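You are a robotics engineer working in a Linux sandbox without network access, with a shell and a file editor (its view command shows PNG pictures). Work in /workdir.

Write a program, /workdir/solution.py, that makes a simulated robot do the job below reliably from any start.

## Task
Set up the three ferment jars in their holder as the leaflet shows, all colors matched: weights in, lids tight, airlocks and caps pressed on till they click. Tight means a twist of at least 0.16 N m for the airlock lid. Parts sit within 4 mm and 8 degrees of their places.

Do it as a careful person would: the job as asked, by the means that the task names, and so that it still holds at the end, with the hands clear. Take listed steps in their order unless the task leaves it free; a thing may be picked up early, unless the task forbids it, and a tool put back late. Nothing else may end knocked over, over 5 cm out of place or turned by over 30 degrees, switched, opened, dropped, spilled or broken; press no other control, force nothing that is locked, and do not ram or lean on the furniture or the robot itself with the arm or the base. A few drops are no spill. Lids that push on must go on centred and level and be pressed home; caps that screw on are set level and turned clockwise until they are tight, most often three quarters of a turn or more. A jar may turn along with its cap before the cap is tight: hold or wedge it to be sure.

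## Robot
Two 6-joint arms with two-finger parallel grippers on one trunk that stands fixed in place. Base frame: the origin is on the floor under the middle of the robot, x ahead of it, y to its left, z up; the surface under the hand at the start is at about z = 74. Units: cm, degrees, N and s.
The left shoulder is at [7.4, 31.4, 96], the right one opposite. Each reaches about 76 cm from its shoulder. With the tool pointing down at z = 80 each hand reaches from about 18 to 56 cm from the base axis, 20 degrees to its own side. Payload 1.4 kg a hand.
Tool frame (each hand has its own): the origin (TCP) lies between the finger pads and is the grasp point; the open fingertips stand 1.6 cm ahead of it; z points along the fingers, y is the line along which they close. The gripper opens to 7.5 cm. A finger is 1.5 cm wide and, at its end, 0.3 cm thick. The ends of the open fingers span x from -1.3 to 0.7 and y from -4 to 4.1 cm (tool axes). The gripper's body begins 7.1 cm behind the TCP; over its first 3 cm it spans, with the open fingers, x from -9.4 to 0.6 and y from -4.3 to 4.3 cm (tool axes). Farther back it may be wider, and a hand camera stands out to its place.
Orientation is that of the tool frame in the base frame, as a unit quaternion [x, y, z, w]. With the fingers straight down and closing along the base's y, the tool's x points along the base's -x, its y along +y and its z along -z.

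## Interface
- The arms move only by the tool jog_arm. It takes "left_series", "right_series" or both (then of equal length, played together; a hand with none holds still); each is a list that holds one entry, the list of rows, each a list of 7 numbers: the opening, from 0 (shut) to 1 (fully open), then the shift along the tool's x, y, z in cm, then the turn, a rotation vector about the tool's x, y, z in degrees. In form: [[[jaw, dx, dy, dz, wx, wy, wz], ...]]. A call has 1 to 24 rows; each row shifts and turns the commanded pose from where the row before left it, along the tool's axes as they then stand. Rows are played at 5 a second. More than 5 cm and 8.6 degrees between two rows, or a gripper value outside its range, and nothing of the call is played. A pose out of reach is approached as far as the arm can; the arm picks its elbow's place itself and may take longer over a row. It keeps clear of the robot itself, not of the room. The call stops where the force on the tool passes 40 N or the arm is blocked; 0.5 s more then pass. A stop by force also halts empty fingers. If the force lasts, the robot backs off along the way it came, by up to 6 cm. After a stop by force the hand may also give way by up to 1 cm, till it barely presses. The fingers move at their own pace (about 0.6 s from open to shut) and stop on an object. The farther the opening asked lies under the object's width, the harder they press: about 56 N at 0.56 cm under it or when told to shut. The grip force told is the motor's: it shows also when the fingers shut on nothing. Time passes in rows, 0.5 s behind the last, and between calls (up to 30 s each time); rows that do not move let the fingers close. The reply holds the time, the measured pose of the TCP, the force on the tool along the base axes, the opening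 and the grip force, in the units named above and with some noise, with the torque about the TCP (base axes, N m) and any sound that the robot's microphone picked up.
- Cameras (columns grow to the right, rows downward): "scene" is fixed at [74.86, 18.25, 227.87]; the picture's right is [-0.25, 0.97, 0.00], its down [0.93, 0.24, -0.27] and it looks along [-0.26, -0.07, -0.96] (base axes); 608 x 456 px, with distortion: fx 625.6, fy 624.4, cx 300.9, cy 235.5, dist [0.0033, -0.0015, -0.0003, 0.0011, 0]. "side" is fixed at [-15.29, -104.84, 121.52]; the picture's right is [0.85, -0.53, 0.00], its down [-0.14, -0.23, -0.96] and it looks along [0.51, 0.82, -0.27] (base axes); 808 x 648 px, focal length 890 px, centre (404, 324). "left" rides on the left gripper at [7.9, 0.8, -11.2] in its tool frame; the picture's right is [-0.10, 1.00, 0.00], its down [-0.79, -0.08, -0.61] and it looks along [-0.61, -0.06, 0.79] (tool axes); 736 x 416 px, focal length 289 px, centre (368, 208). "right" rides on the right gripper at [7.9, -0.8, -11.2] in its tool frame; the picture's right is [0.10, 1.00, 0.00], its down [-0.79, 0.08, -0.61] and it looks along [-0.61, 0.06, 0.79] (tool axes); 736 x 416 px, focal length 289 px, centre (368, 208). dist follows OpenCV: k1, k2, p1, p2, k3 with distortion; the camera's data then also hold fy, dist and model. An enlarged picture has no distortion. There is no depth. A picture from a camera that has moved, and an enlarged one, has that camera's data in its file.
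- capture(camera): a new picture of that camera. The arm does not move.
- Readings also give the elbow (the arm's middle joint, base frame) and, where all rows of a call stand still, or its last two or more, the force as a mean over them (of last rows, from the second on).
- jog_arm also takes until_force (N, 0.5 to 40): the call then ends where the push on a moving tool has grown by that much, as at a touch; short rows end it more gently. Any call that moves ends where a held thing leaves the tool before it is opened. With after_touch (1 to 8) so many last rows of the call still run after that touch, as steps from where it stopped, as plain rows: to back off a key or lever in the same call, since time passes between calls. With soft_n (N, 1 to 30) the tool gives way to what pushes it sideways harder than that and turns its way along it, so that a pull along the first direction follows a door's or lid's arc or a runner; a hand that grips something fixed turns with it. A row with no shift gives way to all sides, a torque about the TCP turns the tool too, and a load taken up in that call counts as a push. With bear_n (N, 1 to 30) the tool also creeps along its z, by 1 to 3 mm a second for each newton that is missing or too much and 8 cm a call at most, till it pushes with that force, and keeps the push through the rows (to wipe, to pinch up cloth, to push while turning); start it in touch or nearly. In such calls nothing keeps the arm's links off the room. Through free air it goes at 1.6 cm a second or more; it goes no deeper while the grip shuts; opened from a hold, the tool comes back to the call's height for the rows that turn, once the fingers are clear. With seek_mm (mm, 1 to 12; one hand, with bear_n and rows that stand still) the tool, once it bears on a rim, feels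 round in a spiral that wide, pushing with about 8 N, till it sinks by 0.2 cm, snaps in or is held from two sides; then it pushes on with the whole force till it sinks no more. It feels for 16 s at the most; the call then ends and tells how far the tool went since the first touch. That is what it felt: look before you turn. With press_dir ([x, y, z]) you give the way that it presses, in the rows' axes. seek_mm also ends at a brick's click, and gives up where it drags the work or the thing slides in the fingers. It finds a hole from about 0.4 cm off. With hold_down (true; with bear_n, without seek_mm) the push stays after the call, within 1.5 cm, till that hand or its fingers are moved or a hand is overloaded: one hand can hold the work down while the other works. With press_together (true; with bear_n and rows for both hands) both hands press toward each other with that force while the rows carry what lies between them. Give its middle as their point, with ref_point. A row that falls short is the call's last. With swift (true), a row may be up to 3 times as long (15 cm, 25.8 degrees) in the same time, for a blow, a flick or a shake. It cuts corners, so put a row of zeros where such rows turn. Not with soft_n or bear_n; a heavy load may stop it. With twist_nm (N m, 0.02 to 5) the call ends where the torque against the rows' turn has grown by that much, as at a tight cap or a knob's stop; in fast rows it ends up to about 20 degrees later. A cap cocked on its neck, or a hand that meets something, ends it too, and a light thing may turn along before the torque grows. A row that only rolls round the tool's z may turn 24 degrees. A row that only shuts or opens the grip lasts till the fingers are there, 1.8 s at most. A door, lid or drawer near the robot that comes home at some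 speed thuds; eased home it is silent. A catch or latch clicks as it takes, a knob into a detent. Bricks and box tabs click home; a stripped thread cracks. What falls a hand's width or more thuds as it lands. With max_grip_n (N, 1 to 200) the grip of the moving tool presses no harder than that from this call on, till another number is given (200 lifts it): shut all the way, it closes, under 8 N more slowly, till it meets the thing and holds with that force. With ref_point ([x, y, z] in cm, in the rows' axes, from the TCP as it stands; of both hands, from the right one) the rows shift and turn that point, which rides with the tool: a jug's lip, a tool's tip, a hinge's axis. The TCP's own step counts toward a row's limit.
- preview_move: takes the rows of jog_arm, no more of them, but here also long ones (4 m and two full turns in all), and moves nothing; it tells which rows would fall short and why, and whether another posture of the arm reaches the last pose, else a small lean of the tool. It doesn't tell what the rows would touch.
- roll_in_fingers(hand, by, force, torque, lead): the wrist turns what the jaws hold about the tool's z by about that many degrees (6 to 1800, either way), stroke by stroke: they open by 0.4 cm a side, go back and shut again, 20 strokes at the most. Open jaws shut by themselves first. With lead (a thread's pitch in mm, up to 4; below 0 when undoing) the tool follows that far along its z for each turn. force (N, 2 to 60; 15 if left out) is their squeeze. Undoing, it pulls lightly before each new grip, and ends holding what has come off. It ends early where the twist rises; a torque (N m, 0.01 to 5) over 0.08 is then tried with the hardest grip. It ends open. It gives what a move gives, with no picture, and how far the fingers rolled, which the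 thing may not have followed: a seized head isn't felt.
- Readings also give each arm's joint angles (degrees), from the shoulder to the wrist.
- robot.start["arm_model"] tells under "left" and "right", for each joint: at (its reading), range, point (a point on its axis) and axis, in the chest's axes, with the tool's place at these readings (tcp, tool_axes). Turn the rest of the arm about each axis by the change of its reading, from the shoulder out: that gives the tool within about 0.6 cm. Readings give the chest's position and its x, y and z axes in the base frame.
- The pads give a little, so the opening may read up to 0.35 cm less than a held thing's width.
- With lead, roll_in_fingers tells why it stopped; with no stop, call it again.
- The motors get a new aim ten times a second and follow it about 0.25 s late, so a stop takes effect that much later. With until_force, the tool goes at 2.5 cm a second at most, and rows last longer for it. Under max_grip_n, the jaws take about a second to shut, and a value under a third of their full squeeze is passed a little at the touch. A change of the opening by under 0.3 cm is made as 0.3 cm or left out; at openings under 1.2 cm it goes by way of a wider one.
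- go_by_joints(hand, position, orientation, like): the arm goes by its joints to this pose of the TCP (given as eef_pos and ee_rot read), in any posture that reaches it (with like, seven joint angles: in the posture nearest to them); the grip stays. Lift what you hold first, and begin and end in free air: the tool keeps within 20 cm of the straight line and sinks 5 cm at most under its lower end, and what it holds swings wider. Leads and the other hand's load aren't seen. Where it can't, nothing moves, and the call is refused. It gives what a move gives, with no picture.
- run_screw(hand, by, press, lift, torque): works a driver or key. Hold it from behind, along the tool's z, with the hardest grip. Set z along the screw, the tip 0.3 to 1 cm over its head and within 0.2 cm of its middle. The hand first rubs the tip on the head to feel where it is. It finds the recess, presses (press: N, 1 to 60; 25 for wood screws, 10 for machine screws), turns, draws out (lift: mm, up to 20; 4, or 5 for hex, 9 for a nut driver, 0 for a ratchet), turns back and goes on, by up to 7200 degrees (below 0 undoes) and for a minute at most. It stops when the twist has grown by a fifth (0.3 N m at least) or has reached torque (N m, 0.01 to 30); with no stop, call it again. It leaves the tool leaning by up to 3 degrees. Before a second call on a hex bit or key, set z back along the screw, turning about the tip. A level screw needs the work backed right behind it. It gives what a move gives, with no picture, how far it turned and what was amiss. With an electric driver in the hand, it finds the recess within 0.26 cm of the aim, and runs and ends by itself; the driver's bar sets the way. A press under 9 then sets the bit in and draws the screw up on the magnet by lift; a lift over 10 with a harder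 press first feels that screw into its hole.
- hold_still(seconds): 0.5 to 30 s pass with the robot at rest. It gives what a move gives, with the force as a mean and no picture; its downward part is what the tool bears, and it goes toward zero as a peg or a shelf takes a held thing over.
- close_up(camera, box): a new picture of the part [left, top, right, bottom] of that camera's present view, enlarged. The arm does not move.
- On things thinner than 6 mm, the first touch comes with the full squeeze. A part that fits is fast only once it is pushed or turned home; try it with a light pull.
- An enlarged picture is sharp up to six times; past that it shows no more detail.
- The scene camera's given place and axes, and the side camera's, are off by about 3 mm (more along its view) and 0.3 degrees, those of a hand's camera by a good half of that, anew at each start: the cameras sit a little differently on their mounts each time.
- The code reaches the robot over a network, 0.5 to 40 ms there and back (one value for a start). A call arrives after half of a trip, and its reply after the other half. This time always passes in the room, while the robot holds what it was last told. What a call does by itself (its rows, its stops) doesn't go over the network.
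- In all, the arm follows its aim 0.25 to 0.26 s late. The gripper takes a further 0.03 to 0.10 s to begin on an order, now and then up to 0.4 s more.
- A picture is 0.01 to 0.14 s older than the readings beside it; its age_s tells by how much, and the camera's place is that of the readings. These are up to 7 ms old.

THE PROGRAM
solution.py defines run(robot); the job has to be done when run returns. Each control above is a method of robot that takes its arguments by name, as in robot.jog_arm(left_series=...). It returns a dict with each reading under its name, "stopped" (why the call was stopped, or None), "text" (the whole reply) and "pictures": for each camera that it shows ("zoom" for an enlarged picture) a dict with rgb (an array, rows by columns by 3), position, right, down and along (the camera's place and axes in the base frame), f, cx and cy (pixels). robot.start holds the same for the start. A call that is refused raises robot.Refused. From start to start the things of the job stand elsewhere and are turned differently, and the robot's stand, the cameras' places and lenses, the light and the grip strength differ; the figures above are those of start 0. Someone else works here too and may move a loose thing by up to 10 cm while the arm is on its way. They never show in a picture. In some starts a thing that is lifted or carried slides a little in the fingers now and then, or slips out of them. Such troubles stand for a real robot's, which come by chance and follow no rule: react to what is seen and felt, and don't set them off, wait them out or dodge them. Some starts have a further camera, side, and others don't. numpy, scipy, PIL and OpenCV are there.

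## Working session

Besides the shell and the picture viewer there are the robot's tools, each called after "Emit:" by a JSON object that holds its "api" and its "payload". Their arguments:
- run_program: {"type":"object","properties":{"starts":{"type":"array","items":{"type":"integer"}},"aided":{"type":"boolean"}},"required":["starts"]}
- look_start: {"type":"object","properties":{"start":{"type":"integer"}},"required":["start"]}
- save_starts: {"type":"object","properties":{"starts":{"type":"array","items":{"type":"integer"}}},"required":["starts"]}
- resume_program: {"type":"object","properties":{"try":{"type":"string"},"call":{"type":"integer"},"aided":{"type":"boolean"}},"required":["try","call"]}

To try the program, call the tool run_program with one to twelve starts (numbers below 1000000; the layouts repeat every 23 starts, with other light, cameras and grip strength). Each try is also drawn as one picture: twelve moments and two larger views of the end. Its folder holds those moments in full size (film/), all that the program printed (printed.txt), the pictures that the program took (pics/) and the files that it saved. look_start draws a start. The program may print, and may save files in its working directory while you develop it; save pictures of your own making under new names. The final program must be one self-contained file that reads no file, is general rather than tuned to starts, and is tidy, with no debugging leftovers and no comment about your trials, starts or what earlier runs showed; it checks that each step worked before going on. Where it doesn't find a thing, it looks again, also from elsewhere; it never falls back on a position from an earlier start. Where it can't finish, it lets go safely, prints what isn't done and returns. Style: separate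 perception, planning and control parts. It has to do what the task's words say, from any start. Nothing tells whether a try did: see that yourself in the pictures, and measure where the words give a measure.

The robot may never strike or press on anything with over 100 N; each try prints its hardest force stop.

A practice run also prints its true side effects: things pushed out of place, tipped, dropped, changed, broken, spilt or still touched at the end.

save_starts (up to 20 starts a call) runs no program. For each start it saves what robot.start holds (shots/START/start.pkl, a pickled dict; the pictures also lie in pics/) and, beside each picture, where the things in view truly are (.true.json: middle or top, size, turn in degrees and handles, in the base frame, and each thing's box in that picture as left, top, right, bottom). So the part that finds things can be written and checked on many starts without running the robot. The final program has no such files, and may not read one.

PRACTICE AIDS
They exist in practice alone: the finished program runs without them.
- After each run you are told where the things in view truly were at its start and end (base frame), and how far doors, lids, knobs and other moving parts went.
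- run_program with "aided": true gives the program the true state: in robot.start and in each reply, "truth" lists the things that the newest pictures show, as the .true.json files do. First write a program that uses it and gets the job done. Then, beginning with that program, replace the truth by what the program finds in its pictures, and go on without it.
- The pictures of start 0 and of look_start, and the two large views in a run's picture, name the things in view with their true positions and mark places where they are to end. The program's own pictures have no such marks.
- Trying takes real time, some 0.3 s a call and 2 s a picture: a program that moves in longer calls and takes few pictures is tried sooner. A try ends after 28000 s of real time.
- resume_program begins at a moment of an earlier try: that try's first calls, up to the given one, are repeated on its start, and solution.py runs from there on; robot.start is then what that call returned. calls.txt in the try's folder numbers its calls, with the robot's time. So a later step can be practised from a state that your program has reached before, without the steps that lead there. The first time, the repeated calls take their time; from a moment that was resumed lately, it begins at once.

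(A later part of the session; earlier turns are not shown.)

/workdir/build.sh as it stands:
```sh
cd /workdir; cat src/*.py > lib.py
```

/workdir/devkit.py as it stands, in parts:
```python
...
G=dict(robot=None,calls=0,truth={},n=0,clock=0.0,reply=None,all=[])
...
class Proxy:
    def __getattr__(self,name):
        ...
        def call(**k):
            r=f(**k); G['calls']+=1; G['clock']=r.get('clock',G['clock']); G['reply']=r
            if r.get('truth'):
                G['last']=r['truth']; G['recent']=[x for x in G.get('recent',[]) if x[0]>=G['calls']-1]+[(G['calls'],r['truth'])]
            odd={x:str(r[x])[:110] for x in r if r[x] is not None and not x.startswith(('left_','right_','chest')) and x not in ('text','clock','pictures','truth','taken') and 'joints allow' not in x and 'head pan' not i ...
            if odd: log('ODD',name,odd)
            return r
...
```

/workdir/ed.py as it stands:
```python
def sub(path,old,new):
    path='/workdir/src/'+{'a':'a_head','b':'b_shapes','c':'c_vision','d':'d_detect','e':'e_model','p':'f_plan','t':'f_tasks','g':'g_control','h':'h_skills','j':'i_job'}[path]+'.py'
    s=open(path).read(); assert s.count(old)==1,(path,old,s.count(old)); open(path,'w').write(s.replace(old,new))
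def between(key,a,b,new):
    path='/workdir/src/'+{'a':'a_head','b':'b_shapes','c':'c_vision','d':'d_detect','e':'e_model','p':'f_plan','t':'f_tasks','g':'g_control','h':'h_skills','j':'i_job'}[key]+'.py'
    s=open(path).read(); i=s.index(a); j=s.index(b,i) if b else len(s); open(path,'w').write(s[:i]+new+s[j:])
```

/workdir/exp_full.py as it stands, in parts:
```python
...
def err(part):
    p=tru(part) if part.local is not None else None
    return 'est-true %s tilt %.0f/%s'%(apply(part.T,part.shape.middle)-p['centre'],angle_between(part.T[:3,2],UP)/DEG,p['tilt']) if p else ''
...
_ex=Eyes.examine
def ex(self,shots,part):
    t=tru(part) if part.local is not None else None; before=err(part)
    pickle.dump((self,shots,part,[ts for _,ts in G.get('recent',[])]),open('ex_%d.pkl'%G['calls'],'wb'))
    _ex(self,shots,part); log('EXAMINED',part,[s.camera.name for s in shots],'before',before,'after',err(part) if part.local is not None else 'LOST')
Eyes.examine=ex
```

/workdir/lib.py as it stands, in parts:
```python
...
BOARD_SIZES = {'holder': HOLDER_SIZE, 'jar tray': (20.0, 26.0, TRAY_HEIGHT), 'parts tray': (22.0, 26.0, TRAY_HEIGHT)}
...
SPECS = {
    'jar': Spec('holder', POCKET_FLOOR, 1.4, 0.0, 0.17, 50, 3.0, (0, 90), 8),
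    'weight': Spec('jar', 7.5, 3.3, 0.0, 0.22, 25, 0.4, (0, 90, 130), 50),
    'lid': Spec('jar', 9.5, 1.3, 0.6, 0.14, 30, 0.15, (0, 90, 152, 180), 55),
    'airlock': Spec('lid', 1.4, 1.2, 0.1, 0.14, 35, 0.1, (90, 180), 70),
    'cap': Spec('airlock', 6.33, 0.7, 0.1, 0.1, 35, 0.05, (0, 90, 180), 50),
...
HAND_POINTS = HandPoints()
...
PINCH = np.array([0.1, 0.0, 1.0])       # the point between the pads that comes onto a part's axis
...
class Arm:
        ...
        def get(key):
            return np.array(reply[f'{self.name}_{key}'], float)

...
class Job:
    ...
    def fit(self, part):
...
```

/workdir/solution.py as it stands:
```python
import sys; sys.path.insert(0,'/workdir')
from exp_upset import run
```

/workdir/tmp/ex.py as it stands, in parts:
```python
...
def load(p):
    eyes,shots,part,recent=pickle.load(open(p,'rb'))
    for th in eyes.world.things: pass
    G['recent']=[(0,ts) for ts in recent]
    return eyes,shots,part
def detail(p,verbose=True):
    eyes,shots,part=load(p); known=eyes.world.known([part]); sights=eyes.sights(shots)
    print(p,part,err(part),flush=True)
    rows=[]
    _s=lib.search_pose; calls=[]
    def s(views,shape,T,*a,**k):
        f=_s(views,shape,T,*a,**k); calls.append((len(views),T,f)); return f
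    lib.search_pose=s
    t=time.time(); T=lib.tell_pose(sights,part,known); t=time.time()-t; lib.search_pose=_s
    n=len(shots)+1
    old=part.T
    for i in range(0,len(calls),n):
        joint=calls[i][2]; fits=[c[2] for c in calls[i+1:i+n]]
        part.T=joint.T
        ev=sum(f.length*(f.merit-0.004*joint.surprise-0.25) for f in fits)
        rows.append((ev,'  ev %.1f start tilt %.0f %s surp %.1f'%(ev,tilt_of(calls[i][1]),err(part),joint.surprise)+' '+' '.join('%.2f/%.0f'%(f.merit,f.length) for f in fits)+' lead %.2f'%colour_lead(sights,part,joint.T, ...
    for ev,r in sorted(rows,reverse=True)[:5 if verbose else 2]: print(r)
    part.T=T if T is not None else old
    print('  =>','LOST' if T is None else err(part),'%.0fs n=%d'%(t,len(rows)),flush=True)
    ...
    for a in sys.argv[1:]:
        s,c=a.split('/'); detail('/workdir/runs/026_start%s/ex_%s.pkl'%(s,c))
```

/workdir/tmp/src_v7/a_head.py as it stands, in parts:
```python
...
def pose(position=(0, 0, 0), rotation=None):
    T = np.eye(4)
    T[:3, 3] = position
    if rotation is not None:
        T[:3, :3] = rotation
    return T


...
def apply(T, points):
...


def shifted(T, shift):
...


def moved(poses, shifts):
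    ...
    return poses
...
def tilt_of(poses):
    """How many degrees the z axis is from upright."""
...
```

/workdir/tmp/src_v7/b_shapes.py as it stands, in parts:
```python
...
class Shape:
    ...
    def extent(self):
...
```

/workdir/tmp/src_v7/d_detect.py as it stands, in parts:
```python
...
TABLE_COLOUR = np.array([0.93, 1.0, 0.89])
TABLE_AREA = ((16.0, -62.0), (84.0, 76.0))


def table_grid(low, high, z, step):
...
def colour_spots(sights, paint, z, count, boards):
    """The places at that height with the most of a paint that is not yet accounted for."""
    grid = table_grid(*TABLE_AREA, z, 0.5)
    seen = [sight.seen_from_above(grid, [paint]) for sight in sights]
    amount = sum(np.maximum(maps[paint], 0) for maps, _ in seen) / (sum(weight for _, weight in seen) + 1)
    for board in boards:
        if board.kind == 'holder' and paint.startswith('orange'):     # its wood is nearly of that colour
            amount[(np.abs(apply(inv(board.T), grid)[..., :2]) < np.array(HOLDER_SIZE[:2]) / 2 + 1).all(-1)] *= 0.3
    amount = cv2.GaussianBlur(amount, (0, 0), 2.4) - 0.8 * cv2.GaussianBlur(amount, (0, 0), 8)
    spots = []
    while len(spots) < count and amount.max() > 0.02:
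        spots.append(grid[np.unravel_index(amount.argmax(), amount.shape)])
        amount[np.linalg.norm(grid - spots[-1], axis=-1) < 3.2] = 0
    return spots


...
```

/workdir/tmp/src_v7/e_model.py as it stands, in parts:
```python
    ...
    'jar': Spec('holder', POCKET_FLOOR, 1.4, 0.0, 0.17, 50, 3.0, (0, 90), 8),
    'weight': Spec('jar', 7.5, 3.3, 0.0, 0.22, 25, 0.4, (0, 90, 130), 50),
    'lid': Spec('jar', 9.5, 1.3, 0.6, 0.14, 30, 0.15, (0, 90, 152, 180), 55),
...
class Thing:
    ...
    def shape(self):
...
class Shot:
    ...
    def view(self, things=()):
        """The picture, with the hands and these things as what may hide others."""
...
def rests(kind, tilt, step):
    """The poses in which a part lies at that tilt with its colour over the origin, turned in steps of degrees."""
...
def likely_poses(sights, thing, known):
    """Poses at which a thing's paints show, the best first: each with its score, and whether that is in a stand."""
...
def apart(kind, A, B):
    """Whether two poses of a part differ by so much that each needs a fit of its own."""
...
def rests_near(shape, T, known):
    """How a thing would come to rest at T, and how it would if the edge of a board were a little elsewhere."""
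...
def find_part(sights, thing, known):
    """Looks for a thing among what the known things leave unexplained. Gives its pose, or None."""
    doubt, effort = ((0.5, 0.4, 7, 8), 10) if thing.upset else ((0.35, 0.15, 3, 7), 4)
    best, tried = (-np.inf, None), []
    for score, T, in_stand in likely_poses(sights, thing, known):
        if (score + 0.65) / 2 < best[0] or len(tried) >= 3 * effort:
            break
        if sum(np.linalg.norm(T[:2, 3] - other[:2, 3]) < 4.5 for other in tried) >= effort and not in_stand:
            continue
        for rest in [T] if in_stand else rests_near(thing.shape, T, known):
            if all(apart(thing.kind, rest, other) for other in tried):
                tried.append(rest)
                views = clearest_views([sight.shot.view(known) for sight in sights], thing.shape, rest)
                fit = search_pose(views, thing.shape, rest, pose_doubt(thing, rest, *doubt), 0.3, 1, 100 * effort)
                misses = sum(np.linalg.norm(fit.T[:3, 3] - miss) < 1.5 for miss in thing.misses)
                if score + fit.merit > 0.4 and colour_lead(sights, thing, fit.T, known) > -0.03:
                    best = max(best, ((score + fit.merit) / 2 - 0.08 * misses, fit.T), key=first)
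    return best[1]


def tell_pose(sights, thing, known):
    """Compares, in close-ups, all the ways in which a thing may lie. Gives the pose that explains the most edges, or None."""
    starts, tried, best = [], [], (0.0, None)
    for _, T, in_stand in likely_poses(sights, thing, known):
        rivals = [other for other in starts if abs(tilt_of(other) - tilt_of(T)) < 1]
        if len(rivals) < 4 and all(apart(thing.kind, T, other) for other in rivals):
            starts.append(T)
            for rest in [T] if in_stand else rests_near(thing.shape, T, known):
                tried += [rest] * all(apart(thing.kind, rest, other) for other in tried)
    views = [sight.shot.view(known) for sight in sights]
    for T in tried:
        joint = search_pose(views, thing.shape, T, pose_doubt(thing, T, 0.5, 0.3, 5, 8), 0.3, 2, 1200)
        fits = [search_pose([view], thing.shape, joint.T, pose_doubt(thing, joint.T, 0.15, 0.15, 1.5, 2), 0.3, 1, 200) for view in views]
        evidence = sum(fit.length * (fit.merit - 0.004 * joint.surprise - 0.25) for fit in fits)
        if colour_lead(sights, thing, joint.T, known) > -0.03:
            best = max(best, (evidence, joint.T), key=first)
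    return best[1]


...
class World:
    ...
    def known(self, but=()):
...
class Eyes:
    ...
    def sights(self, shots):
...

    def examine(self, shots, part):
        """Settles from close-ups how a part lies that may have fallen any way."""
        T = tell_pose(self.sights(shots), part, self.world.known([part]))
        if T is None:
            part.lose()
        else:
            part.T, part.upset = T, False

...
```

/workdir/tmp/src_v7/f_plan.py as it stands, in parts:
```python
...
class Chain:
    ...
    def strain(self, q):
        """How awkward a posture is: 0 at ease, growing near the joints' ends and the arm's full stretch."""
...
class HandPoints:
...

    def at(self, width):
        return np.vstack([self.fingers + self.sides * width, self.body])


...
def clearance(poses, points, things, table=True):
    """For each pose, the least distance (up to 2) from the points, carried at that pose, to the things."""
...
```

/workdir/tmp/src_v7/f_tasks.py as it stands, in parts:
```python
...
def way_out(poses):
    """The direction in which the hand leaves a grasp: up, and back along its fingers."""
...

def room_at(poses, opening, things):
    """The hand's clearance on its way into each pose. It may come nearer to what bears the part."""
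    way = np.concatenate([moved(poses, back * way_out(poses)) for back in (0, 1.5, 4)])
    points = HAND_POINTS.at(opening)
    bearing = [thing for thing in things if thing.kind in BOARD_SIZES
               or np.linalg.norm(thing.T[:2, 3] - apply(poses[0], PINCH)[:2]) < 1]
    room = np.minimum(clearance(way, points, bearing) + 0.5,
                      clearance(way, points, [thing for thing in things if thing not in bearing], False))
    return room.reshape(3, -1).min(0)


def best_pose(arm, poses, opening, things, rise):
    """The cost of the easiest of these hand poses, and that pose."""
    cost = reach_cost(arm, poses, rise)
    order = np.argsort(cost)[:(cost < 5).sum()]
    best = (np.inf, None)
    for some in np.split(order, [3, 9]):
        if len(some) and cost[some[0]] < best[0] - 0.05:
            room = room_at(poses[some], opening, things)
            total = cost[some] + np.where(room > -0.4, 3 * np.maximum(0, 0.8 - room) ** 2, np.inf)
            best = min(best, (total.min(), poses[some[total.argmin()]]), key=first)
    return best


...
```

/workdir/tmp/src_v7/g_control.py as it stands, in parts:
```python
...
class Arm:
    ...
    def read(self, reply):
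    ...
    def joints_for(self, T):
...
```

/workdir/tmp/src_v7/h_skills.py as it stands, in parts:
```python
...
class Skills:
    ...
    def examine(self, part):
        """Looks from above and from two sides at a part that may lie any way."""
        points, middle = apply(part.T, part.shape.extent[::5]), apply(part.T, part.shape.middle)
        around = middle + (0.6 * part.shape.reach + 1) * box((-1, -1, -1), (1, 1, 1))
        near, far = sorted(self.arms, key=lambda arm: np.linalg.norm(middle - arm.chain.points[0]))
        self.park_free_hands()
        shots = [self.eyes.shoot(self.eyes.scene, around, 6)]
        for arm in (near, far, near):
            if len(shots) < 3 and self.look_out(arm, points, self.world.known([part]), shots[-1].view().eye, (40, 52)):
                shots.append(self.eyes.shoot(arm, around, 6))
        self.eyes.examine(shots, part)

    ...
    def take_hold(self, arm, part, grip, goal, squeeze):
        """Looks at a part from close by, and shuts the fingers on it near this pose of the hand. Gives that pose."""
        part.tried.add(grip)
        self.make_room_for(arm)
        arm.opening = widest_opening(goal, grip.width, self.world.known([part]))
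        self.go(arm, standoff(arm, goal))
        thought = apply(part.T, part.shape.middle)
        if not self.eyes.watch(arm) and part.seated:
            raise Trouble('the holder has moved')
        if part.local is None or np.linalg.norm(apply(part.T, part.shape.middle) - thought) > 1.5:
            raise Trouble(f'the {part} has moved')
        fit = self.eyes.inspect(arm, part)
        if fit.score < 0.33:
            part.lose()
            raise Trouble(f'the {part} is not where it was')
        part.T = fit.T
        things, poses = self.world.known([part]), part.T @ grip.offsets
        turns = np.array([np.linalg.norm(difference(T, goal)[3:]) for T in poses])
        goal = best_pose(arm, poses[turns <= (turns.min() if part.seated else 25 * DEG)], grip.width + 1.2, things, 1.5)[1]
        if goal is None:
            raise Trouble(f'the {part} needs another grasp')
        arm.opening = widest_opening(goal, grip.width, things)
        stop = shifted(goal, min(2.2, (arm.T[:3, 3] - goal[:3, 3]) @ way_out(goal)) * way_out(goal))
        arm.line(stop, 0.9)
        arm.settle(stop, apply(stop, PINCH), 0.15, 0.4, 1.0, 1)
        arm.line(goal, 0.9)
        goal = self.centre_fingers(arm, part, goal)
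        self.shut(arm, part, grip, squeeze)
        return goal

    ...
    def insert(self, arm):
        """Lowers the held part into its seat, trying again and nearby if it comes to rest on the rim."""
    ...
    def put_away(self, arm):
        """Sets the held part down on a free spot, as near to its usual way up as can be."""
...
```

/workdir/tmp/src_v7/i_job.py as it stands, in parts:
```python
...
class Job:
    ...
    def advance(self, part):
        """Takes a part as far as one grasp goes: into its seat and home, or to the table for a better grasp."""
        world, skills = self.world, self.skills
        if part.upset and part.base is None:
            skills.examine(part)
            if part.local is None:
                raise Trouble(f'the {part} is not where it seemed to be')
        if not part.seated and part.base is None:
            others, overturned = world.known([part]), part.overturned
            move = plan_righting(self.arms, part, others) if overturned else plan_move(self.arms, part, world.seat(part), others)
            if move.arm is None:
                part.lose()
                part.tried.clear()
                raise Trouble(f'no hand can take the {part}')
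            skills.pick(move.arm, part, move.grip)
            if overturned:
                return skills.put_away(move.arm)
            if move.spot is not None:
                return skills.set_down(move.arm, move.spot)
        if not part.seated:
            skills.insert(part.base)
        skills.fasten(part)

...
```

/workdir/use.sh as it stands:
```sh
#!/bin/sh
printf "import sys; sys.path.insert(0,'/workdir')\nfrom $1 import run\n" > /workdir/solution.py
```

```bash
cd /workdir && cat tmp/lk.py | head -30; cat > tmp/q.py <<'EOF'
import sys; sys.path.insert(0,'/workdir'); sys.path.insert(0,'/workdir/tmp')
from ex import *
import re,glob
def looks(d):
    f=open(d+'/looks.pkl','rb')
    while True:
        try: yield pickle.load(f)
        except EOFError: return
for d in sorted(glob.glob('runs/02[56]_start*')):
    txt=open(d+'/dev.txt').read(); calls=[int(m) for m in re.findall(r'\[(\d+) \d+s\] ODD[^\n]*leant',txt)]
    if not glob.glob(d+'/ck_*.pkl'): continue
    try: job,_=pickle.load(open(glob.glob(d+'/ck_*.pkl')[0],'rb'))
    except Exception as e: print(d,e); continue
    for L in looks(d):
        if L['tag']=='measure_held':
            cam=L['views'][0]['camera']
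            best=None
            for arm in job.arms:
                T=cam@inv(arm.mount); q=arm.joints_for(T)
                if np.isfinite(arm.chain.strain(q)) and (best is None or arm.name=='left'): best=(arm,T,q)
            if best is None: continue
            arm,T,q=best; hit=any(0<c-L['call']<3 for c in calls)
            if hit or T[2,0]>0.3: print(d[-12:],L['call'],'LEANT' if hit else '     ',arm.name,np.round(T[:3,3]),'z',T[:3,2],'q',np.round(q/DEG))
EOF
python tmp/q.py 2>&1 | sort -k3,3 | cut -c1-150 | head -60
```

```text
import sys; sys.path.insert(0,'/workdir')
from replay import *
def looks(run):
    f=open(f'/workdir/runs/{run}/looks.pkl','rb'); out=[]
    while True:
        try: out.append(pickle.load(f))
        except EOFError: return out
def shape_of(n): return SHAPES[n] if isinstance(n,str) else gripper_shape(round(n,1))
def view_of(v):
    rgb=cv2.imdecode(v['png'],1)
    return View(dict(rgb=rgb,f=v['focal'][0],fy=v['focal'][1],cx=v['centre'][0]+.5,cy=v['centre'][1]+.5),v['camera'],[(shape_of(n),T) for n,T in v['blockers']])
NAMES={'jar':'ferment jar','weight':'pickling weight','lid':'airlock lid','airlock':'airlock','cap':'airlock cap'}
def truth_of(l):
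    kind=l['members'][0][0]; at=apply(l['T'],SHAPES[kind].middle)
    c=[t for t in l['truth'] or [] if t['name']==NAMES.get(kind) or kind=='jar' and t['name'].endswith('ferment jar')]
    return min(c,key=lambda t:np.linalg.norm(np.array(t['centre'])-at)) if c else None
if __name__=='__main__':
    from tools import draw,mosaic
    ims=[]
    for s in (131,132,133,134,136,141):
        for l in looks(f'025_start{s}'):
            t=truth_of(l)
            if l['tag']=='inspect' and l['members'][0][0]=='lid' and t and t['tilt']>170 and len(ims)<6 and (not ims or last!=s):
                v=view_of(l['views'][0]); last=s
                fit=search_pose([v],SHAPES['lid'],l['T'],l['information'],0.15,4,1500); print(s,l['n'],l['score'],fit.score,tilt_of(fit.T),fit.length)
                ims.append(draw(v,[(SHAPES['lid'],fit.T)])[:,100:640])
    mosaic(ims,3,'/workdir/tmp/a.png')
025_start130 259       left [29. -5. 79.] z [-0.35 -0.6  -0.72] q [ 35.  45. 107.  24.  45.  97.]
025_start132 181       left [44. 20. 79.] z [ 0.   -0.64 -0.77] q [ -6.  48. 100.  39.  50.  81.]
025_start133 195       left [ 29. -10.  78.] z [-0.32 -0.36 -0.88] q [46. 53. 83. 41. 61. 82.]
025_start136 210       left [34. 15. 79.] z [-0.27 -0.45 -0.85] q [  8.  41. 108.  44.  64.  61.]
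025_start137 144       left [29. -5. 79.] z [-0.52 -0.29 -0.81] q [38. 62. 69. 68. 55. 64.]
025_start138 125       left [29. 45. 83.] z [-0.6   0.34 -0.72] q [-13.  48.  94.  73. 116. -35.]
025_start138 125       left [29. 45. 83.] z [-0.6   0.34 -0.72] q [-13.  48.  94.  73. 116. -35.]
025_start140 122       left [29. -0. 79.] z [-0.41 -0.23 -0.88] q [35. 49. 89. 56. 64. 62.]
025_start140 184       left [29. 10. 79.] z [-0.29 -0.5  -0.81] q [ 15.  36. 121.  35.  55.  72.]
026_start142 262       left [29.  5. 78.] z [-0.54 -0.11 -0.83] q [31. 56. 83. 67. 67. 56.]
026_start143 198       left [29.  5. 78.] z [-0.58 -0.14 -0.8 ] q [30. 56. 84. 70. 64. 46.]
026_start145 260       left [29. 14. 81.] z [-0.51 -0.32 -0.8 ] q [ 15.  44. 101.  62.  65.  39.]
026_start146 259       left [29. 10. 79.] z [-0.5  -0.29 -0.81] q [18. 50. 94. 66. 60. 44.]
026_start146 278       left [29. 10. 79.] z [-0.51 -0.29 -0.81] q [18. 51. 94. 65. 60. 44.]
026_start147 193       left [34. 25. 78.] z [-0.29 -0.5  -0.81] q [-10.  48. 104.  52.  66.  40.]
026_start147 223       left [29. -5. 78.] z [-0.52 -0.3  -0.8 ] q [41. 62. 74. 57. 58. 62.]
026_start149 170       left [34. 25. 78.] z [-0.14 -0.58 -0.8 ] q [-15.  40. 118.  44.  60.  70.]
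026_start149 216       left [29. -5. 78.] z [-0.5  -0.3  -0.81] q [40. 60. 73. 63. 58. 62.]
026_start150 179       left [39. 15. 78.] z [-0.3  -0.5  -0.81] q [ 4. 53. 92. 53. 58. 59.]
026_start150 242       left [34. 20. 78.] z [-0.52 -0.29 -0.81] q [ 4. 57. 86. 68. 71. 28.]
026_start152 148       left [29. -5. 78.] z [-0.51 -0.29 -0.81] q [40. 58. 78. 57. 55. 68.]
026_start153 265       left [49.  5. 78.] z [ 0.51  0.28 -0.81] q [  45.   54.   86.   30.  124. -108.]
025_start132 158       right [ 29. -10.  79.] z [-0.5   0.29 -0.82] q [ 21.  44. 103.  54.  62.  46.]
025_start133 174       right [ 29. -10.  79.] z [-0.41  0.44 -0.8 ] q [ 18.  40. 113.  48.  59.  73.]
025_start134 172       right [ 39. -35.  79.] z [-0.01  0.64 -0.77] q [-28.  51.  96.  58.  59.  53.]
025_start137 228       right [ 29. -15.  80.] z [ 0.   -0.73 -0.68] q [ 53.  56.  91.  72. 116. -26.]
025_start138 192       right [ 29. -10.  78.] z [ 0.01 -0.6  -0.8 ] q [ 57.  57.  84.  70. 110. -31.]
025_start138 192       right [ 29. -10.  78.] z [ 0.01 -0.6  -0.8 ] q [ 57.  57.  84.  70. 110. -31.]
025_start138 193       right [ 29. -10.  78.] z [ 0.01 -0.6  -0.8 ] q [ 57.  57.  84.  70. 110. -31.]
025_start138 193       right [ 29. -10.  78.] z [ 0.01 -0.6  -0.8 ] q [ 57.  57.  84.  70. 110. -31.]
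025_start138 193       right [ 29. -10.  78.] z [ 0.01 -0.6  -0.8 ] q [ 57.  57.  84.  70. 110. -31.]
025_start138 193       right [ 29. -10.  78.] z [ 0.01 -0.6  -0.8 ] q [ 57.  57.  84.  70. 110. -31.]
025_start138 193       right [ 29. -10.  78.] z [ 0.01 -0.6  -0.8 ] q [ 57.  57.  84.  70. 110. -31.]
025_start138 193       right [ 29. -10.  78.] z [ 0.01 -0.6  -0.8 ] q [ 57.  57.  84.  70. 110. -31.]
025_start138 193       right [ 29. -10.  78.] z [ 0.01 -0.6  -0.8 ] q [ 57.  57.  84.  70. 110. -31.]
025_start138 193       right [ 29. -10.  78.] z [ 0.01 -0.6  -0.8 ] q [ 57.  57.  84.  70. 110. -31.]
025_start138 193       right [ 29. -10.  78.] z [ 0.01 -0.6  -0.8 ] q [ 57.  57.  84.  70. 110. -31.]
025_start138 193       right [ 29. -10.  78.] z [ 0.01 -0.6  -0.8 ] q [ 57.  57.  84.  70. 110. -31.]
025_start138 193       right [ 29. -10.  78.] z [ 0.01 -0.6  -0.8 ] q [ 57.  57.  84.  70. 110. -31.]
025_start138 193       right [ 29. -10.  78.] z [ 0.01 -0.6  -0.8 ] q [ 57.  57.  84.  70. 110. -31.]
025_start138 193       right [ 29. -10.  78.] z [ 0.01 -0.6  -0.8 ] q [ 57.  57.  84.  70. 110. -31.]
025_start138 193       right [ 29. -10.  78.] z [ 0.01 -0.6  -0.8 ] q [ 57.  57.  84.  70. 110. -31.]
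025_start138 193       right [ 29. -10.  78.] z [ 0.01 -0.6  -0.8 ] q [ 57.  57.  84.  70. 110. -31.]
025_start138 193       right [ 29. -10.  78.] z [ 0.01 -0.6  -0.8 ] q [ 57.  57.  84.  70. 110. -31.]
025_start138 193       right [ 29. -10.  78.] z [ 0.01 -0.6  -0.8 ] q [ 57.  57.  84.  70. 110. -31.]
025_start138 193       right [ 29. -10.  78.] z [ 0.01 -0.6  -0.8 ] q [ 57.  57.  84.  70. 110. -31.]
025_start138 193       right [ 29. -10.  78.] z [ 0.01 -0.6  -0.8 ] q [ 57.  57.  84.  70. 110. -31.]
025_start138 193       right [ 29. -10.  78.] z [ 0.01 -0.6  -0.8 ] q [ 57.  57.  84.  70. 110. -31.]
025_start138 193       right [ 29. -10.  78.] z [ 0.01 -0.6  -0.8 ] q [ 57.  57.  84.  70. 110. -31.]
025_start138 193       right [ 29. -10.  78.] z [ 0.01 -0.6  -0.8 ] q [ 57.  57.  84.  70. 110. -31.]
025_start140 144       right [29. -5. 79.] z [-0.55  0.32 -0.77] q [27. 54. 91. 58. 55. 53.]
025_start140 223       right [ 34. -10.  79.] z [-0.6   0.34 -0.72] q [17. 63. 75. 74. 58. 40.]
025_start140 245       right [ 34. -20.  78.] z [-0.29  0.5  -0.81] q [ -2.  45. 108.  46.  59.  55.]
025_start141 137       right [ 29. -35.  79.] z [-0.14  0.58 -0.8 ] q [-37.  40. 116.  52.  69.  50.]
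026_start142 242       right [29.  5. 77.] z [-0.51  0.29 -0.81] q [40. 62. 74. 60. 58. 65.]
026_start143 179       right [29.  5. 78.] z [-0.5   0.29 -0.81] q [41. 59. 77. 58. 56. 66.]
026_start143 364       right [ 28. -15.  78.] z [-0.31  0.51 -0.8 ] q [  8.  38. 125.  34.  57.  62.]
026_start143 364       right [ 28. -15.  78.] z [-0.31  0.51 -0.8 ] q [  8.  38. 125.  34.  57.  62.]
026_start145 180       right [ 29. -20.  78.] z [-0.29  0.51 -0.81] q [ -3.  38. 122.  43.  61.  48.]
026_start146 207       right [29. -0. 78.] z [-0.4   0.23 -0.89] q [38. 47. 96. 43. 63. 64.]
```

```bash
cd /workdir && python tmp/q.py 2>&1 | grep -E "LEANT|start150" | cut -c1-150 | uniq | head -30; for s in 130 131 132; do ./L 025_start$s 0 70 'stops so far' | grep -B3 -m1 leant; done
```

```text
026_start150 179       left [39. 15. 78.] z [-0.3  -0.5  -0.81] q [ 4. 53. 92. 53. 58. 59.]
026_start150 199       right [ 29. -10.  78.] z [-0.59  0.01 -0.81] q [30. 60. 78. 71. 73. 25.]
026_start150 219       right [ 34. -30.  78.] z [-0.14  0.59 -0.8 ] q [-23.  44. 112.  47.  62.  65.]
026_start150 242       left [34. 20. 78.] z [-0.52 -0.29 -0.81] q [ 4. 57. 86. 68. 71. 28.]
026_start150 289 LEANT left [44. 15. 79.] z [-0.27 -0.48 -0.83] q [ 4. 59. 73. 62. 60. 59.]
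026_start150 312       right [ 34. -20.  78.] z [-0.28  0.48 -0.83] q [ -1.  44. 108.  45.  62.  54.]
[39 89s] centre_fingers orange lid shift [0.02 -0.03 0.05] miss [0.06 0.09 -0.03] turn 0.4 q [47. 64. 64. 6. 87. -1.]
[40 96s] shut orange lid w 5.69 grip 25.7 est-true [-0.57 -0.71 -0.02] tilt 0/0
[42 100s] UPSET orange lid tilt 117 [29. 28.15 82.41]
[44 115s] ODD jog_arm {'the left forearm leant on something, up to 4 N': ''}
[57 124s] centre_fingers purple cap shift [-0.12 0.12 0.08] miss [0.17 -0.27 -0.07] turn 0.5 q [60. 67. 65. -11. 83. -6.]
[58 128s] shut purple cap w 3.78 grip 33.4 est-true [-0.19 0.34 -0.09] tilt 1/0
[60 132s] UPSET purple cap tilt 128 [28.99 28.43 82.8]
[62 142s] ODD jog_arm {'the left forearm leant on something, up to 7 N': ''}
[42 82s] centre_fingers purple lid shift [-0.01 0.01 0.04] miss [0.02 -0.2 0.04] turn 0.4 q [42. 62. 68. 8. 76. -15.]
[43 86s] shut purple lid w 5.70 grip 26.1 est-true [0.2 -0.09 0.] tilt 0/0
[45 90s] UPSET purple lid tilt 117 [29. 28.22 82.64]
[47 100s] ODD jog_arm {'the left forearm leant on something, up to 7 N': ''}
```

```bash
cd /workdir && python - <<'EOF'
from ed import sub, between
sub('e',"(0, 90, 130), 50)","(0, 90, 130, 180), 50)")
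between('e','def tell_pose(','    views = [sight.shot.view(known) for sight in sights]\n    for T in tried:','''def tell_pose(sights, thing, guess, known):
    """Compares, in close-ups, all the ways in which a thing may lie. Gives the pose that explains the most edges, or None."""
    starts, tried, best = [], [guess], (0.0, None)
    for _, T, in_stand in likely_poses(sights, thing, known):
        rivals = [other for other in starts if abs(tilt_of(other) - tilt_of(T)) < 1]
        if len(rivals) < 3 and all(apart(thing.kind, T, other) for other in rivals):
            starts.append(T)
            for rest in [T] if in_stand else rests_near(thing.shape, T, known):
                tried += [rest] * all(apart(thing.kind, rest, other) for other in tried)
    for T in (T for tilt in SPECS[thing.kind].tilts for T in rests(thing.kind, tilt, 30)):
        rest = rests_near(thing.shape, shifted(T, apply(guess, thing.shape.middle) - apply(T, thing.shape.middle)), known)[0]
        tried += [rest] * all(apart(thing.kind, rest, other) for other in tried)
''')
sub('e','''    def examine(self, shots, part):
        """Settles from close-ups how a part lies that may have fallen any way."""
        T = tell_pose(self.sights(shots), part, self.world.known([part]))''','''    def examine(self, shots, part, guess):
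        """Settles from close-ups how a part lies that may have fallen any way."""
        T = tell_pose(self.sights(shots), part, guess, self.world.known([part]))''')
sub('h','''        points, middle = apply(part.T, part.shape.extent[::5]), apply(part.T, part.shape.middle)
''','''        guess = part.T
        points, middle = apply(guess, part.shape.extent[::5]), apply(guess, part.shape.middle)
''')
sub('h','self.eyes.examine(shots, part)','self.eyes.examine(shots, part, guess)')
sub('e','- 0.08 * misses','- 0.15 * misses')
sub('d','''    amount = cv2.GaussianBlur(amount, (0, 0), 2.4)''','''    if len(boards) == len(BOARD_SIZES):
        across = [board.T[1, 3] for board in boards]
        amount[(grid[..., 1] < min(across) - TABLE_MARGIN) | (grid[..., 1] > max(across) + TABLE_MARGIN)] = 0
    amount = cv2.GaussianBlur(amount, (0, 0), 2.4)''')
sub('d','''TABLE_AREA = ((16.0, -62.0), (84.0, 76.0))
''','''TABLE_AREA = ((16.0, -62.0), (84.0, 76.0))
TABLE_MARGIN = 30.0                         # how far the table reaches sideways beyond the middles of the trays
''')
sub('h','''        part.T = fit.T
        part.upset = fit.score''','''        part.T, part.tried = fit.T, {arm.grip} if arm.grip.final else set()
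        part.upset = fit.score''')
sub('p','''    def at(self, width):
        return np.vstack([self.fingers + self.sides * width, self.body])''','''    def fingers_at(self, width):
        return self.fingers + self.sides * width

    def at(self, width):
        return np.vstack([self.fingers_at(width), self.body])''')
between('t','def room_at(','def best_pose(','''def room_at(poses, opening, things):
    """The hand's clearance on its way into each pose. Its fingers may come nearer to what bears the part."""
    way = np.concatenate([moved(poses, back * way_out(poses)) for back in (0, 1.5, 4)])
    bearing = [thing for thing in things if thing.kind in BOARD_SIZES
               or np.linalg.norm(thing.T[:2, 3] - apply(poses[0], PINCH)[:2]) < 1]
    room = [clearance(way, HAND_POINTS.fingers_at(opening), bearing) + 0.5, clearance(way, HAND_POINTS.body, bearing) - 0.6,
            clearance(way, HAND_POINTS.at(opening), [thing for thing in things if thing not in bearing], False)]
    return np.reshape(room, (9, -1)).min(0)


''')
EOF
grep -n "BOARD_SIZES =" src/*.py; grep -n "tried" src/*.py | grep -v "e_model"; cat tmp/fake.py | tail -40
```

```text
src/b_shapes.py:194:BOARD_SIZES = {'holder': HOLDER_SIZE, 'jar tray': (20.0, 26.0, TRAY_HEIGHT), 'parts tray': (22.0, 26.0, TRAY_HEIGHT)}
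src/f_tasks.py:52:def untried(part, grips):
src/f_tasks.py:53:    return [grip for grip in grips if grip not in part.tried] or grips
src/f_tasks.py:167:    grips = untried(part, GRIPS[part.kind])
src/f_tasks.py:233:    picks = Costs(arms, untried(part, righting_grips(part.kind)), part.T, lambda arm, grip: best_grasp(arm, grip, part.T, things)[0])
src/f_tasks.py:268:    for arm, grip in itertools.product(arms, untried(part, GRIPS[part.kind])):
src/f_tasks.py:278:    for arm, grip in itertools.product(arms, untried(lid, TURNING_GRIPS)):
src/h_skills.py:7:SEARCH = ((0, 0), (0, 0), (0.15, 0), (-0.15, 0), (0, 0.15), (0, -0.15))     # where a part is tried, from its seat
src/h_skills.py:105:        part.tried.add(grip)
src/h_skills.py:213:        part.T, part.tried = fit.T, {arm.grip} if arm.grip.final else set()
src/h_skills.py:348:                part.tried.clear()
src/i_job.py:60:                part.tried.clear()
        return s.reply(heard='snap' if sys._getframe(2).f_code.co_name=='push' else None)
    def capture(s,camera,box=None):
        s.pics+=1; p=dict(start['pictures'][camera])
        for a in s.job.arms:
            if a.name==camera:
                C=a.chain.forward(a.motors)@a.mount; p.update(position=C[:3,3],right=C[:3,0],down=C[:3,1],along=C[:3,2])
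        return dict(pictures={camera:p,'zoom':p})
    close_up=capture
lib.search_pose=lambda views,shape,mean,*a,**k: Fit(mean,np.eye(6),.6,50,0)
lib.colour_lead=lambda *a:1
Eyes.forget_moved=lambda s,x: []
_pr=lib.plan_route
def pr(arm,other,goal,points,things):
    r=_pr(arm,other,goal,points,things)
    if r is None:
        f=sys._getframe(2); print('  NOROUTE',arm.name,f.f_code.co_name,f.f_locals.get('part'),np.round(arm.q/DEG),np.round(arm.joints_for(goal)/DEG))
    return r
_ps=Skills.post_spotter
def ps(self,arm,part):
    _ps(self,arm,part)
    if not self.spotter: print('  NOSPOTTER',part)
Skills.post_spotter=ps
lib.plan_route=pr
_pt=lib.plan_turn
def pt(*a):
    h=_pt(*a); print('  turn',h.arm.name,h.grip.tilt,round(h.arc/DEG),'J3 %.0f'%(h.arm.joints_for(h.T)[2]/DEG),end=';'); return h
lib.plan_turn=pt
import time
for s in sys.argv[1:]:
    t0=time.time()
    R=Fake(); job=R.job=Job(R)
    def mk(shots):
        for t,P in zip(job.world.things,pickle.load(open(f'/workdir/tmp/world{s}.pkl','rb'))):
            if t.local is None: t.T=P
    job.eyes.make_out=mk
    def lower(arm,goal,f=job.skills.lower): f(arm,goal); arm.line(goal); return 0
    job.skills.lower=lower
    try: job.work()
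    except Trouble as t: print('give up',t)
    job.finish(); print(s,R.calls,'calls',R.rows,'rows',R.pics,'pics','sim %.0f s'%(R.calls*.5+R.rows*.2),'cpu %.0f'%(time.time()-t0),flush=True)
```

```bash
cd /workdir && python - <<'EOF'
from ed import sub, between
sub('h','''        part.T, part.tried = fit.T, {arm.grip} if arm.grip.final else set()
''','''        part.T = fit.T
''')
sub('j','''            if overturned:
                return skills.put_away(move.arm)''','''            if overturned:
                part.tried.clear()
                return skills.put_away(move.arm)''')
s=open('exp_full.py').read()
s=s.replace("def ex(self,shots,part):","def ex(self,shots,part,guess):").replace("_ex(self,shots,part);","_ex(self,shots,part,guess);").replace("pickle.dump((self,shots,part,[ts for _,ts in G.get('recent',[])])","pickle.dump((self,shots,part,[ts for _,ts in G.get('recent',[])],guess)")
open('exp_full.py','w').write(s)
s=open('tmp/ex.py').read()
s=s.replace("eyes,shots,part,recent=pickle.load(open(p,'rb'))","eyes,shots,part,recent,*guess=pickle.load(open(p,'rb')); part.T=guess[0] if guess else part.T").replace("lib.tell_pose(sights,part,known)","lib.tell_pose(sights,part,part.T,known)").replace("    print(p,part,err(part),flush=True)","    if part.T is None: return\n    print(p[-24:],part,err(part),flush=True)")
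s=s.replace("detail('/workdir/runs/026_start%s/ex_%s.pkl'%(s,c))","detail('/workdir/runs/%s/ex_%s.pkl'%(s if '_' in s else '026_start'+s,c),False)")
open('tmp/ex.py','w').write(s)
s=open('devkit.py').read()
s=s.replace("and 'times; it' not in x}","and 'times; it' not in x and 'stops so far' not in x}")
open('devkit.py','w').write(s)
EOF
sh build.sh; export OMP_NUM_THREADS=1 OPENBLAS_NUM_THREADS=1
(python tmp/ex.py 143/165 145/164 153/161 147/155 142/106 142/277 142/146 152/126 > tmp/o1.txt 2>&1 &  python tmp/ex.py 142/127 145/142 143/146 152/107 146/116 149/281 143/155 146/293 > tmp/o2.txt 2>&1; wait); cat tmp/o1.txt tmp/o2.txt | cut -c1-150
```

```text
/026_start143/ex_165.pkl orange jar est-true [ 0.96 -0.29  0.18] tilt 89/90
  ev 55.6 start tilt 89 est-true [ 0.87 -0.35 -0.02] tilt 90/90 surp 0.6 0.54/61 0.52/74 0.55/61 lead 0.78
  ev 45.3 start tilt 90 est-true [ 0.87 -0.35 -0.02] tilt 90/90 surp 15.9 0.56/61 0.52/74 0.56/62 lead 0.78
  => est-true [ 0.87 -0.35 -0.02] tilt 90/90 12s n=19
/026_start145/ex_164.pkl purple jar est-true [-0.42 -0.66  0.04] tilt 86/90
  ev 54.2 start tilt 90 est-true [-0.06 -0.01 -0.24] tilt 90/90 surp 3.0 0.53/71 0.52/60 0.53/74 lead 0.39
  ev 26.5 start tilt 86 est-true [-0.44 -0.61 -0.04] tilt 86/90 surp 0.1 0.39/70 0.36/71 0.38/71 lead 0.48
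  => est-true [-0.06 -0.01 -0.24] tilt 90/90 9s n=16
/026_start153/ex_161.pkl green jar est-true [-0.24  0.07  0.22] tilt 90/90
  ev 46.7 start tilt 90 est-true [-0.15  0.02 -0.08] tilt 90/90 surp 1.4 0.47/53 0.47/71 0.53/73 lead 0.76
  ev 36.1 start tilt 90 est-true [-0.15  0.02 -0.08] tilt 90/90 surp 15.0 0.47/53 0.47/71 0.53/73 lead 0.76
  => est-true [-0.15  0.02 -0.08] tilt 90/90 10s n=18
/026_start147/ex_155.pkl green jar est-true [-0.78 -0.45  0.28] tilt 5/0
  ev 83.2 start tilt 5 est-true [-0.66 -0.4   0.12] tilt 0/0 surp 1.3 0.60/76 0.64/74 0.64/74 lead 0.50
  ev 72.2 start tilt 0 est-true [-0.66 -0.4   0.12] tilt 0/0 surp 13.6 0.60/76 0.64/74 0.64/74 lead 0.50
  => est-true [-0.66 -0.4   0.12] tilt 0/0 9s n=16
/026_start142/ex_106.pkl green cap est-true [-0.1   0.24 -0.28] tilt 11/180
  ev 27.6 start tilt 180 est-true [-0.04 -0.02 -0.07] tilt 177/180 surp 0.5 0.77/29 0.47/27 0.51/26 lead 0.34
  ev 12.1 start tilt 0 est-true [-0.05 -0.01  0.06] tilt 4/180 surp 0.8 0.49/17 0.53/17 0.48/15 lead 0.31
  => est-true [-0.04 -0.02 -0.07] tilt 177/180 7s n=16
/026_start142/ex_277.pkl purple cap est-true [-0.04  0.14  0.19] tilt 43/0
  ev 17.4 start tilt 0 est-true [ 0.05  0.06 -0.06] tilt 2/0 surp 0.1 0.71/17 0.48/17 0.60/16 lead 0.64
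  ev 12.0 start tilt 180 est-true [ 0.06  0.06 -0.21] tilt 179/0 surp 0.4 0.47/28 0.29/29 0.43/26 lead 0.63
  => est-true [ 0.05  0.06 -0.06] tilt 2/0 8s n=16
/026_start142/ex_146.pkl green airlock est-true [-0.2   0.05  0.09] tilt 88/90
  ev 24.6 start tilt 88 est-true [-0.04 -0.13  0.35] tilt 87/90 surp 1.2 0.62/24 0.56/23 0.61/24 lead 0.43
  ev 23.8 start tilt 90 est-true [-0.04 -0.12  0.35] tilt 87/90 surp 3.9 0.61/24 0.57/23 0.61/24 lead 0.43
  => est-true [-0.04 -0.13  0.35] tilt 87/90 7s n=16
/026_start152/ex_126.pkl green airlock est-true [0.18 0.19 0.02] tilt 101/102
  ev 24.6 start tilt 101 est-true [0.23 0.21 0.19] tilt 101/102 surp 0.4 0.64/24 0.59/24 0.58/22 lead 0.63
  ev 24.0 start tilt 101 est-true [0.24 0.21 0.19] tilt 100/102 surp 3.1 0.63/23 0.61/24 0.58/22 lead 0.65
  => est-true [0.23 0.21 0.19] tilt 101/102 8s n=18
/026_start142/ex_127.pkl weight est-true [-0.46  0.22 -0.01] tilt 143/180
  ev 12.9 start tilt 180 est-true [0.01 0.   0.05] tilt 179/180 surp 0.6 0.61/19 0.41/19 0.43/18 lead 0.00
  ev 9.5 start tilt 180 est-true [0.02 0.01 0.06] tilt 179/180 surp 16.0 0.61/19 0.41/19 0.43/18 lead 0.00
  => est-true [0.01 0.   0.05] tilt 179/180 21s n=34
/026_start145/ex_142.pkl weight est-true [ 0.84 -0.77  0.38] tilt 92/129
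  ev 9.1 start tilt 130 est-true [ 0.02 -0.08  0.19] tilt 130/129 surp 4.9 0.45/19 0.39/18 0.46/18 lead 0.00
  ev 8.1 start tilt 130 est-true [ 0.03 -0.08  0.2 ] tilt 130/129 surp 12.4 0.46/20 0.39/18 0.48/18 lead 0.00
  => est-true [ 0.02 -0.08  0.19] tilt 130/129 21s n=37
/026_start143/ex_146.pkl weight est-true [ 0.78 -0.46  0.11] tilt 129/129
  ev 16.0 start tilt 129 est-true [ 0.83 -0.46 -0.11] tilt 129/129 surp 0.6 0.58/19 0.51/19 0.51/18 lead 0.00
  ev 15.3 start tilt 130 est-true [ 0.83 -0.46 -0.11] tilt 129/129 surp 3.8 0.58/19 0.51/19 0.52/18 lead 0.00
  => est-true [ 0.83 -0.46 -0.11] tilt 129/129 17s n=30
/026_start152/ex_107.pkl weight est-true [-0.23 -0.12 -0.49] tilt 139/0
  ev 23.9 start tilt 0 est-true [0.18 0.01 0.06] tilt 0/0 surp 0.1 0.64/25 0.56/23 0.57/23 lead 0.00
  ev 10.5 start tilt 180 est-true [ 0.25  0.14 -0.98] tilt 179/0 surp 13.9 0.67/19 0.42/16 0.43/16 lead 0.00
  => est-true [0.18 0.01 0.06] tilt 0/0 18s n=30
/026_start146/ex_116.pkl weight est-true [ 0.26 -0.65  0.14] tilt 91/90
  ev 13.2 start tilt 91 est-true [ 0.17 -0.49  0.  ] tilt 90/90 surp 0.6 0.44/21 0.51/17 0.47/22 lead 0.00
  ev 12.6 start tilt 90 est-true [ 0.17 -0.49  0.  ] tilt 90/90 surp 2.8 0.44/21 0.51/17 0.47/22 lead 0.00
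  => est-true [ 0.17 -0.49  0.  ] tilt 90/90 15s n=32
/026_start149/ex_281.pkl weight est-true [1.09 1.32 0.37] tilt 47/0
  ev 14.1 start tilt 0 est-true [ 0.1  -0.42  0.06] tilt 1/0 surp 0.1 0.38/25 0.47/23 0.48/24 lead 0.00
  ev -2.8 start tilt 0 est-true [ 0.13 -0.21  0.01] tilt 7/0 surp 15.0 0.29/25 0.25/23 0.27/23 lead 0.00
  => est-true [ 0.1  -0.42  0.06] tilt 1/0 17s n=36
/026_start143/ex_155.pkl green lid est-true [ 0.42 -0.32 -0.16] tilt 176/180
  ev 45.7 start tilt 176 est-true [ 0.46 -0.23  0.04] tilt 178/180 surp 0.7 0.71/47 0.52/43 0.53/44 lead 0.68
  ev 27.4 start tilt 152 est-true [ 0.4  -0.17  0.13] tilt 177/180 surp 25.7 0.68/47 0.47/43 0.51/44 lead 0.70
  => est-true [ 0.46 -0.23  0.04] tilt 178/180 15s n=29
/026_start146/ex_293.pkl green lid est-true [-0.55 -0.59  0.59] tilt 26/0
  ev 22.1 start tilt 0 est-true [-0.16 -0.3   0.  ] tilt 1/0 surp 0.2 0.60/34 0.33/33 0.48/32 lead 0.51
  ev 18.5 start tilt 0 est-true [-0.16 -0.3   0.01] tilt 1/0 surp 12.5 0.60/34 0.36/33 0.49/32 lead 0.51
  => est-true [-0.16 -0.3   0.  ] tilt 1/0 16s n=31
```

```bash
cd /workdir && export OMP_NUM_THREADS=1 OPENBLAS_NUM_THREADS=1; (timeout 560 python tmp/fake.py 0t 1t 2t 3t 4t 5t 6t 7t 8t 9t 10t 11t > tmp/f1.txt 2>&1 & timeout 560 python tmp/fake.py 12t 13t 14t 15t 16t 17t 18t 19t 20t 21t 22t > tmp/f2.txt 2>&1; wait); cat tmp/f1.txt tmp/f2.txt | sed -E 's/ *turn [a-z]+ [0-9]+ [0-9]+ J3 [0-9]+;//g' | cut -c1-170
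```

```text
  NOROUTE right look_out None [-48.   9.  92.  78.  90.   0.] [ 69.  42.  82.   2. 141.  30.]
  NOROUTE right look_out None [-48.   9.  92.  78.  90.   0.] [ 64.  33. 100. -15. 127.  18.]
All three jars are set up.
0t 538 calls 3175 rows 219 pics sim 904 s cpu 80
All three jars are set up.
1t 546 calls 3072 rows 225 pics sim 887 s cpu 91
All three jars are set up.
2t 545 calls 3062 rows 225 pics sim 885 s cpu 87
All three jars are set up.
3t 512 calls 3033 rows 219 pics sim 863 s cpu 75
All three jars are set up.
4t 537 calls 3021 rows 225 pics sim 873 s cpu 89
  NOROUTE right park None [ 52.  27. 138. -53.  94.   1.] [-48.   9.  92.  78.  90.   0.]
green jar: the right arm has no clear route
  NOROUTE right look_out None [-48.   9.  92.  78.  90.   0.] [ 65.  39.  92. -15. 117.  12.]
All three jars are set up.
5t 536 calls 3235 rows 219 pics sim 915 s cpu 99
All three jars are set up.
12t 517 calls 2987 rows 219 pics sim 856 s cpu 74
All three jars are set up.
13t 518 calls 2984 rows 225 pics sim 856 s cpu 91
All three jars are set up.
14t 543 calls 3191 rows 225 pics sim 910 s cpu 85
All three jars are set up.
15t 526 calls 3071 rows 219 pics sim 877 s cpu 78
All three jars are set up.
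16t 543 calls 3110 rows 225 pics sim 894 s cpu 81
All three jars are set up.
17t 525 calls 3080 rows 219 pics sim 878 s cpu 82
```

```bash
cd /workdir && ./use.sh exp_full && cp -r src tmp/src_v8 && cat solution.py
```

```text
import sys; sys.path.insert(0,'/workdir')
from exp_full import run
```

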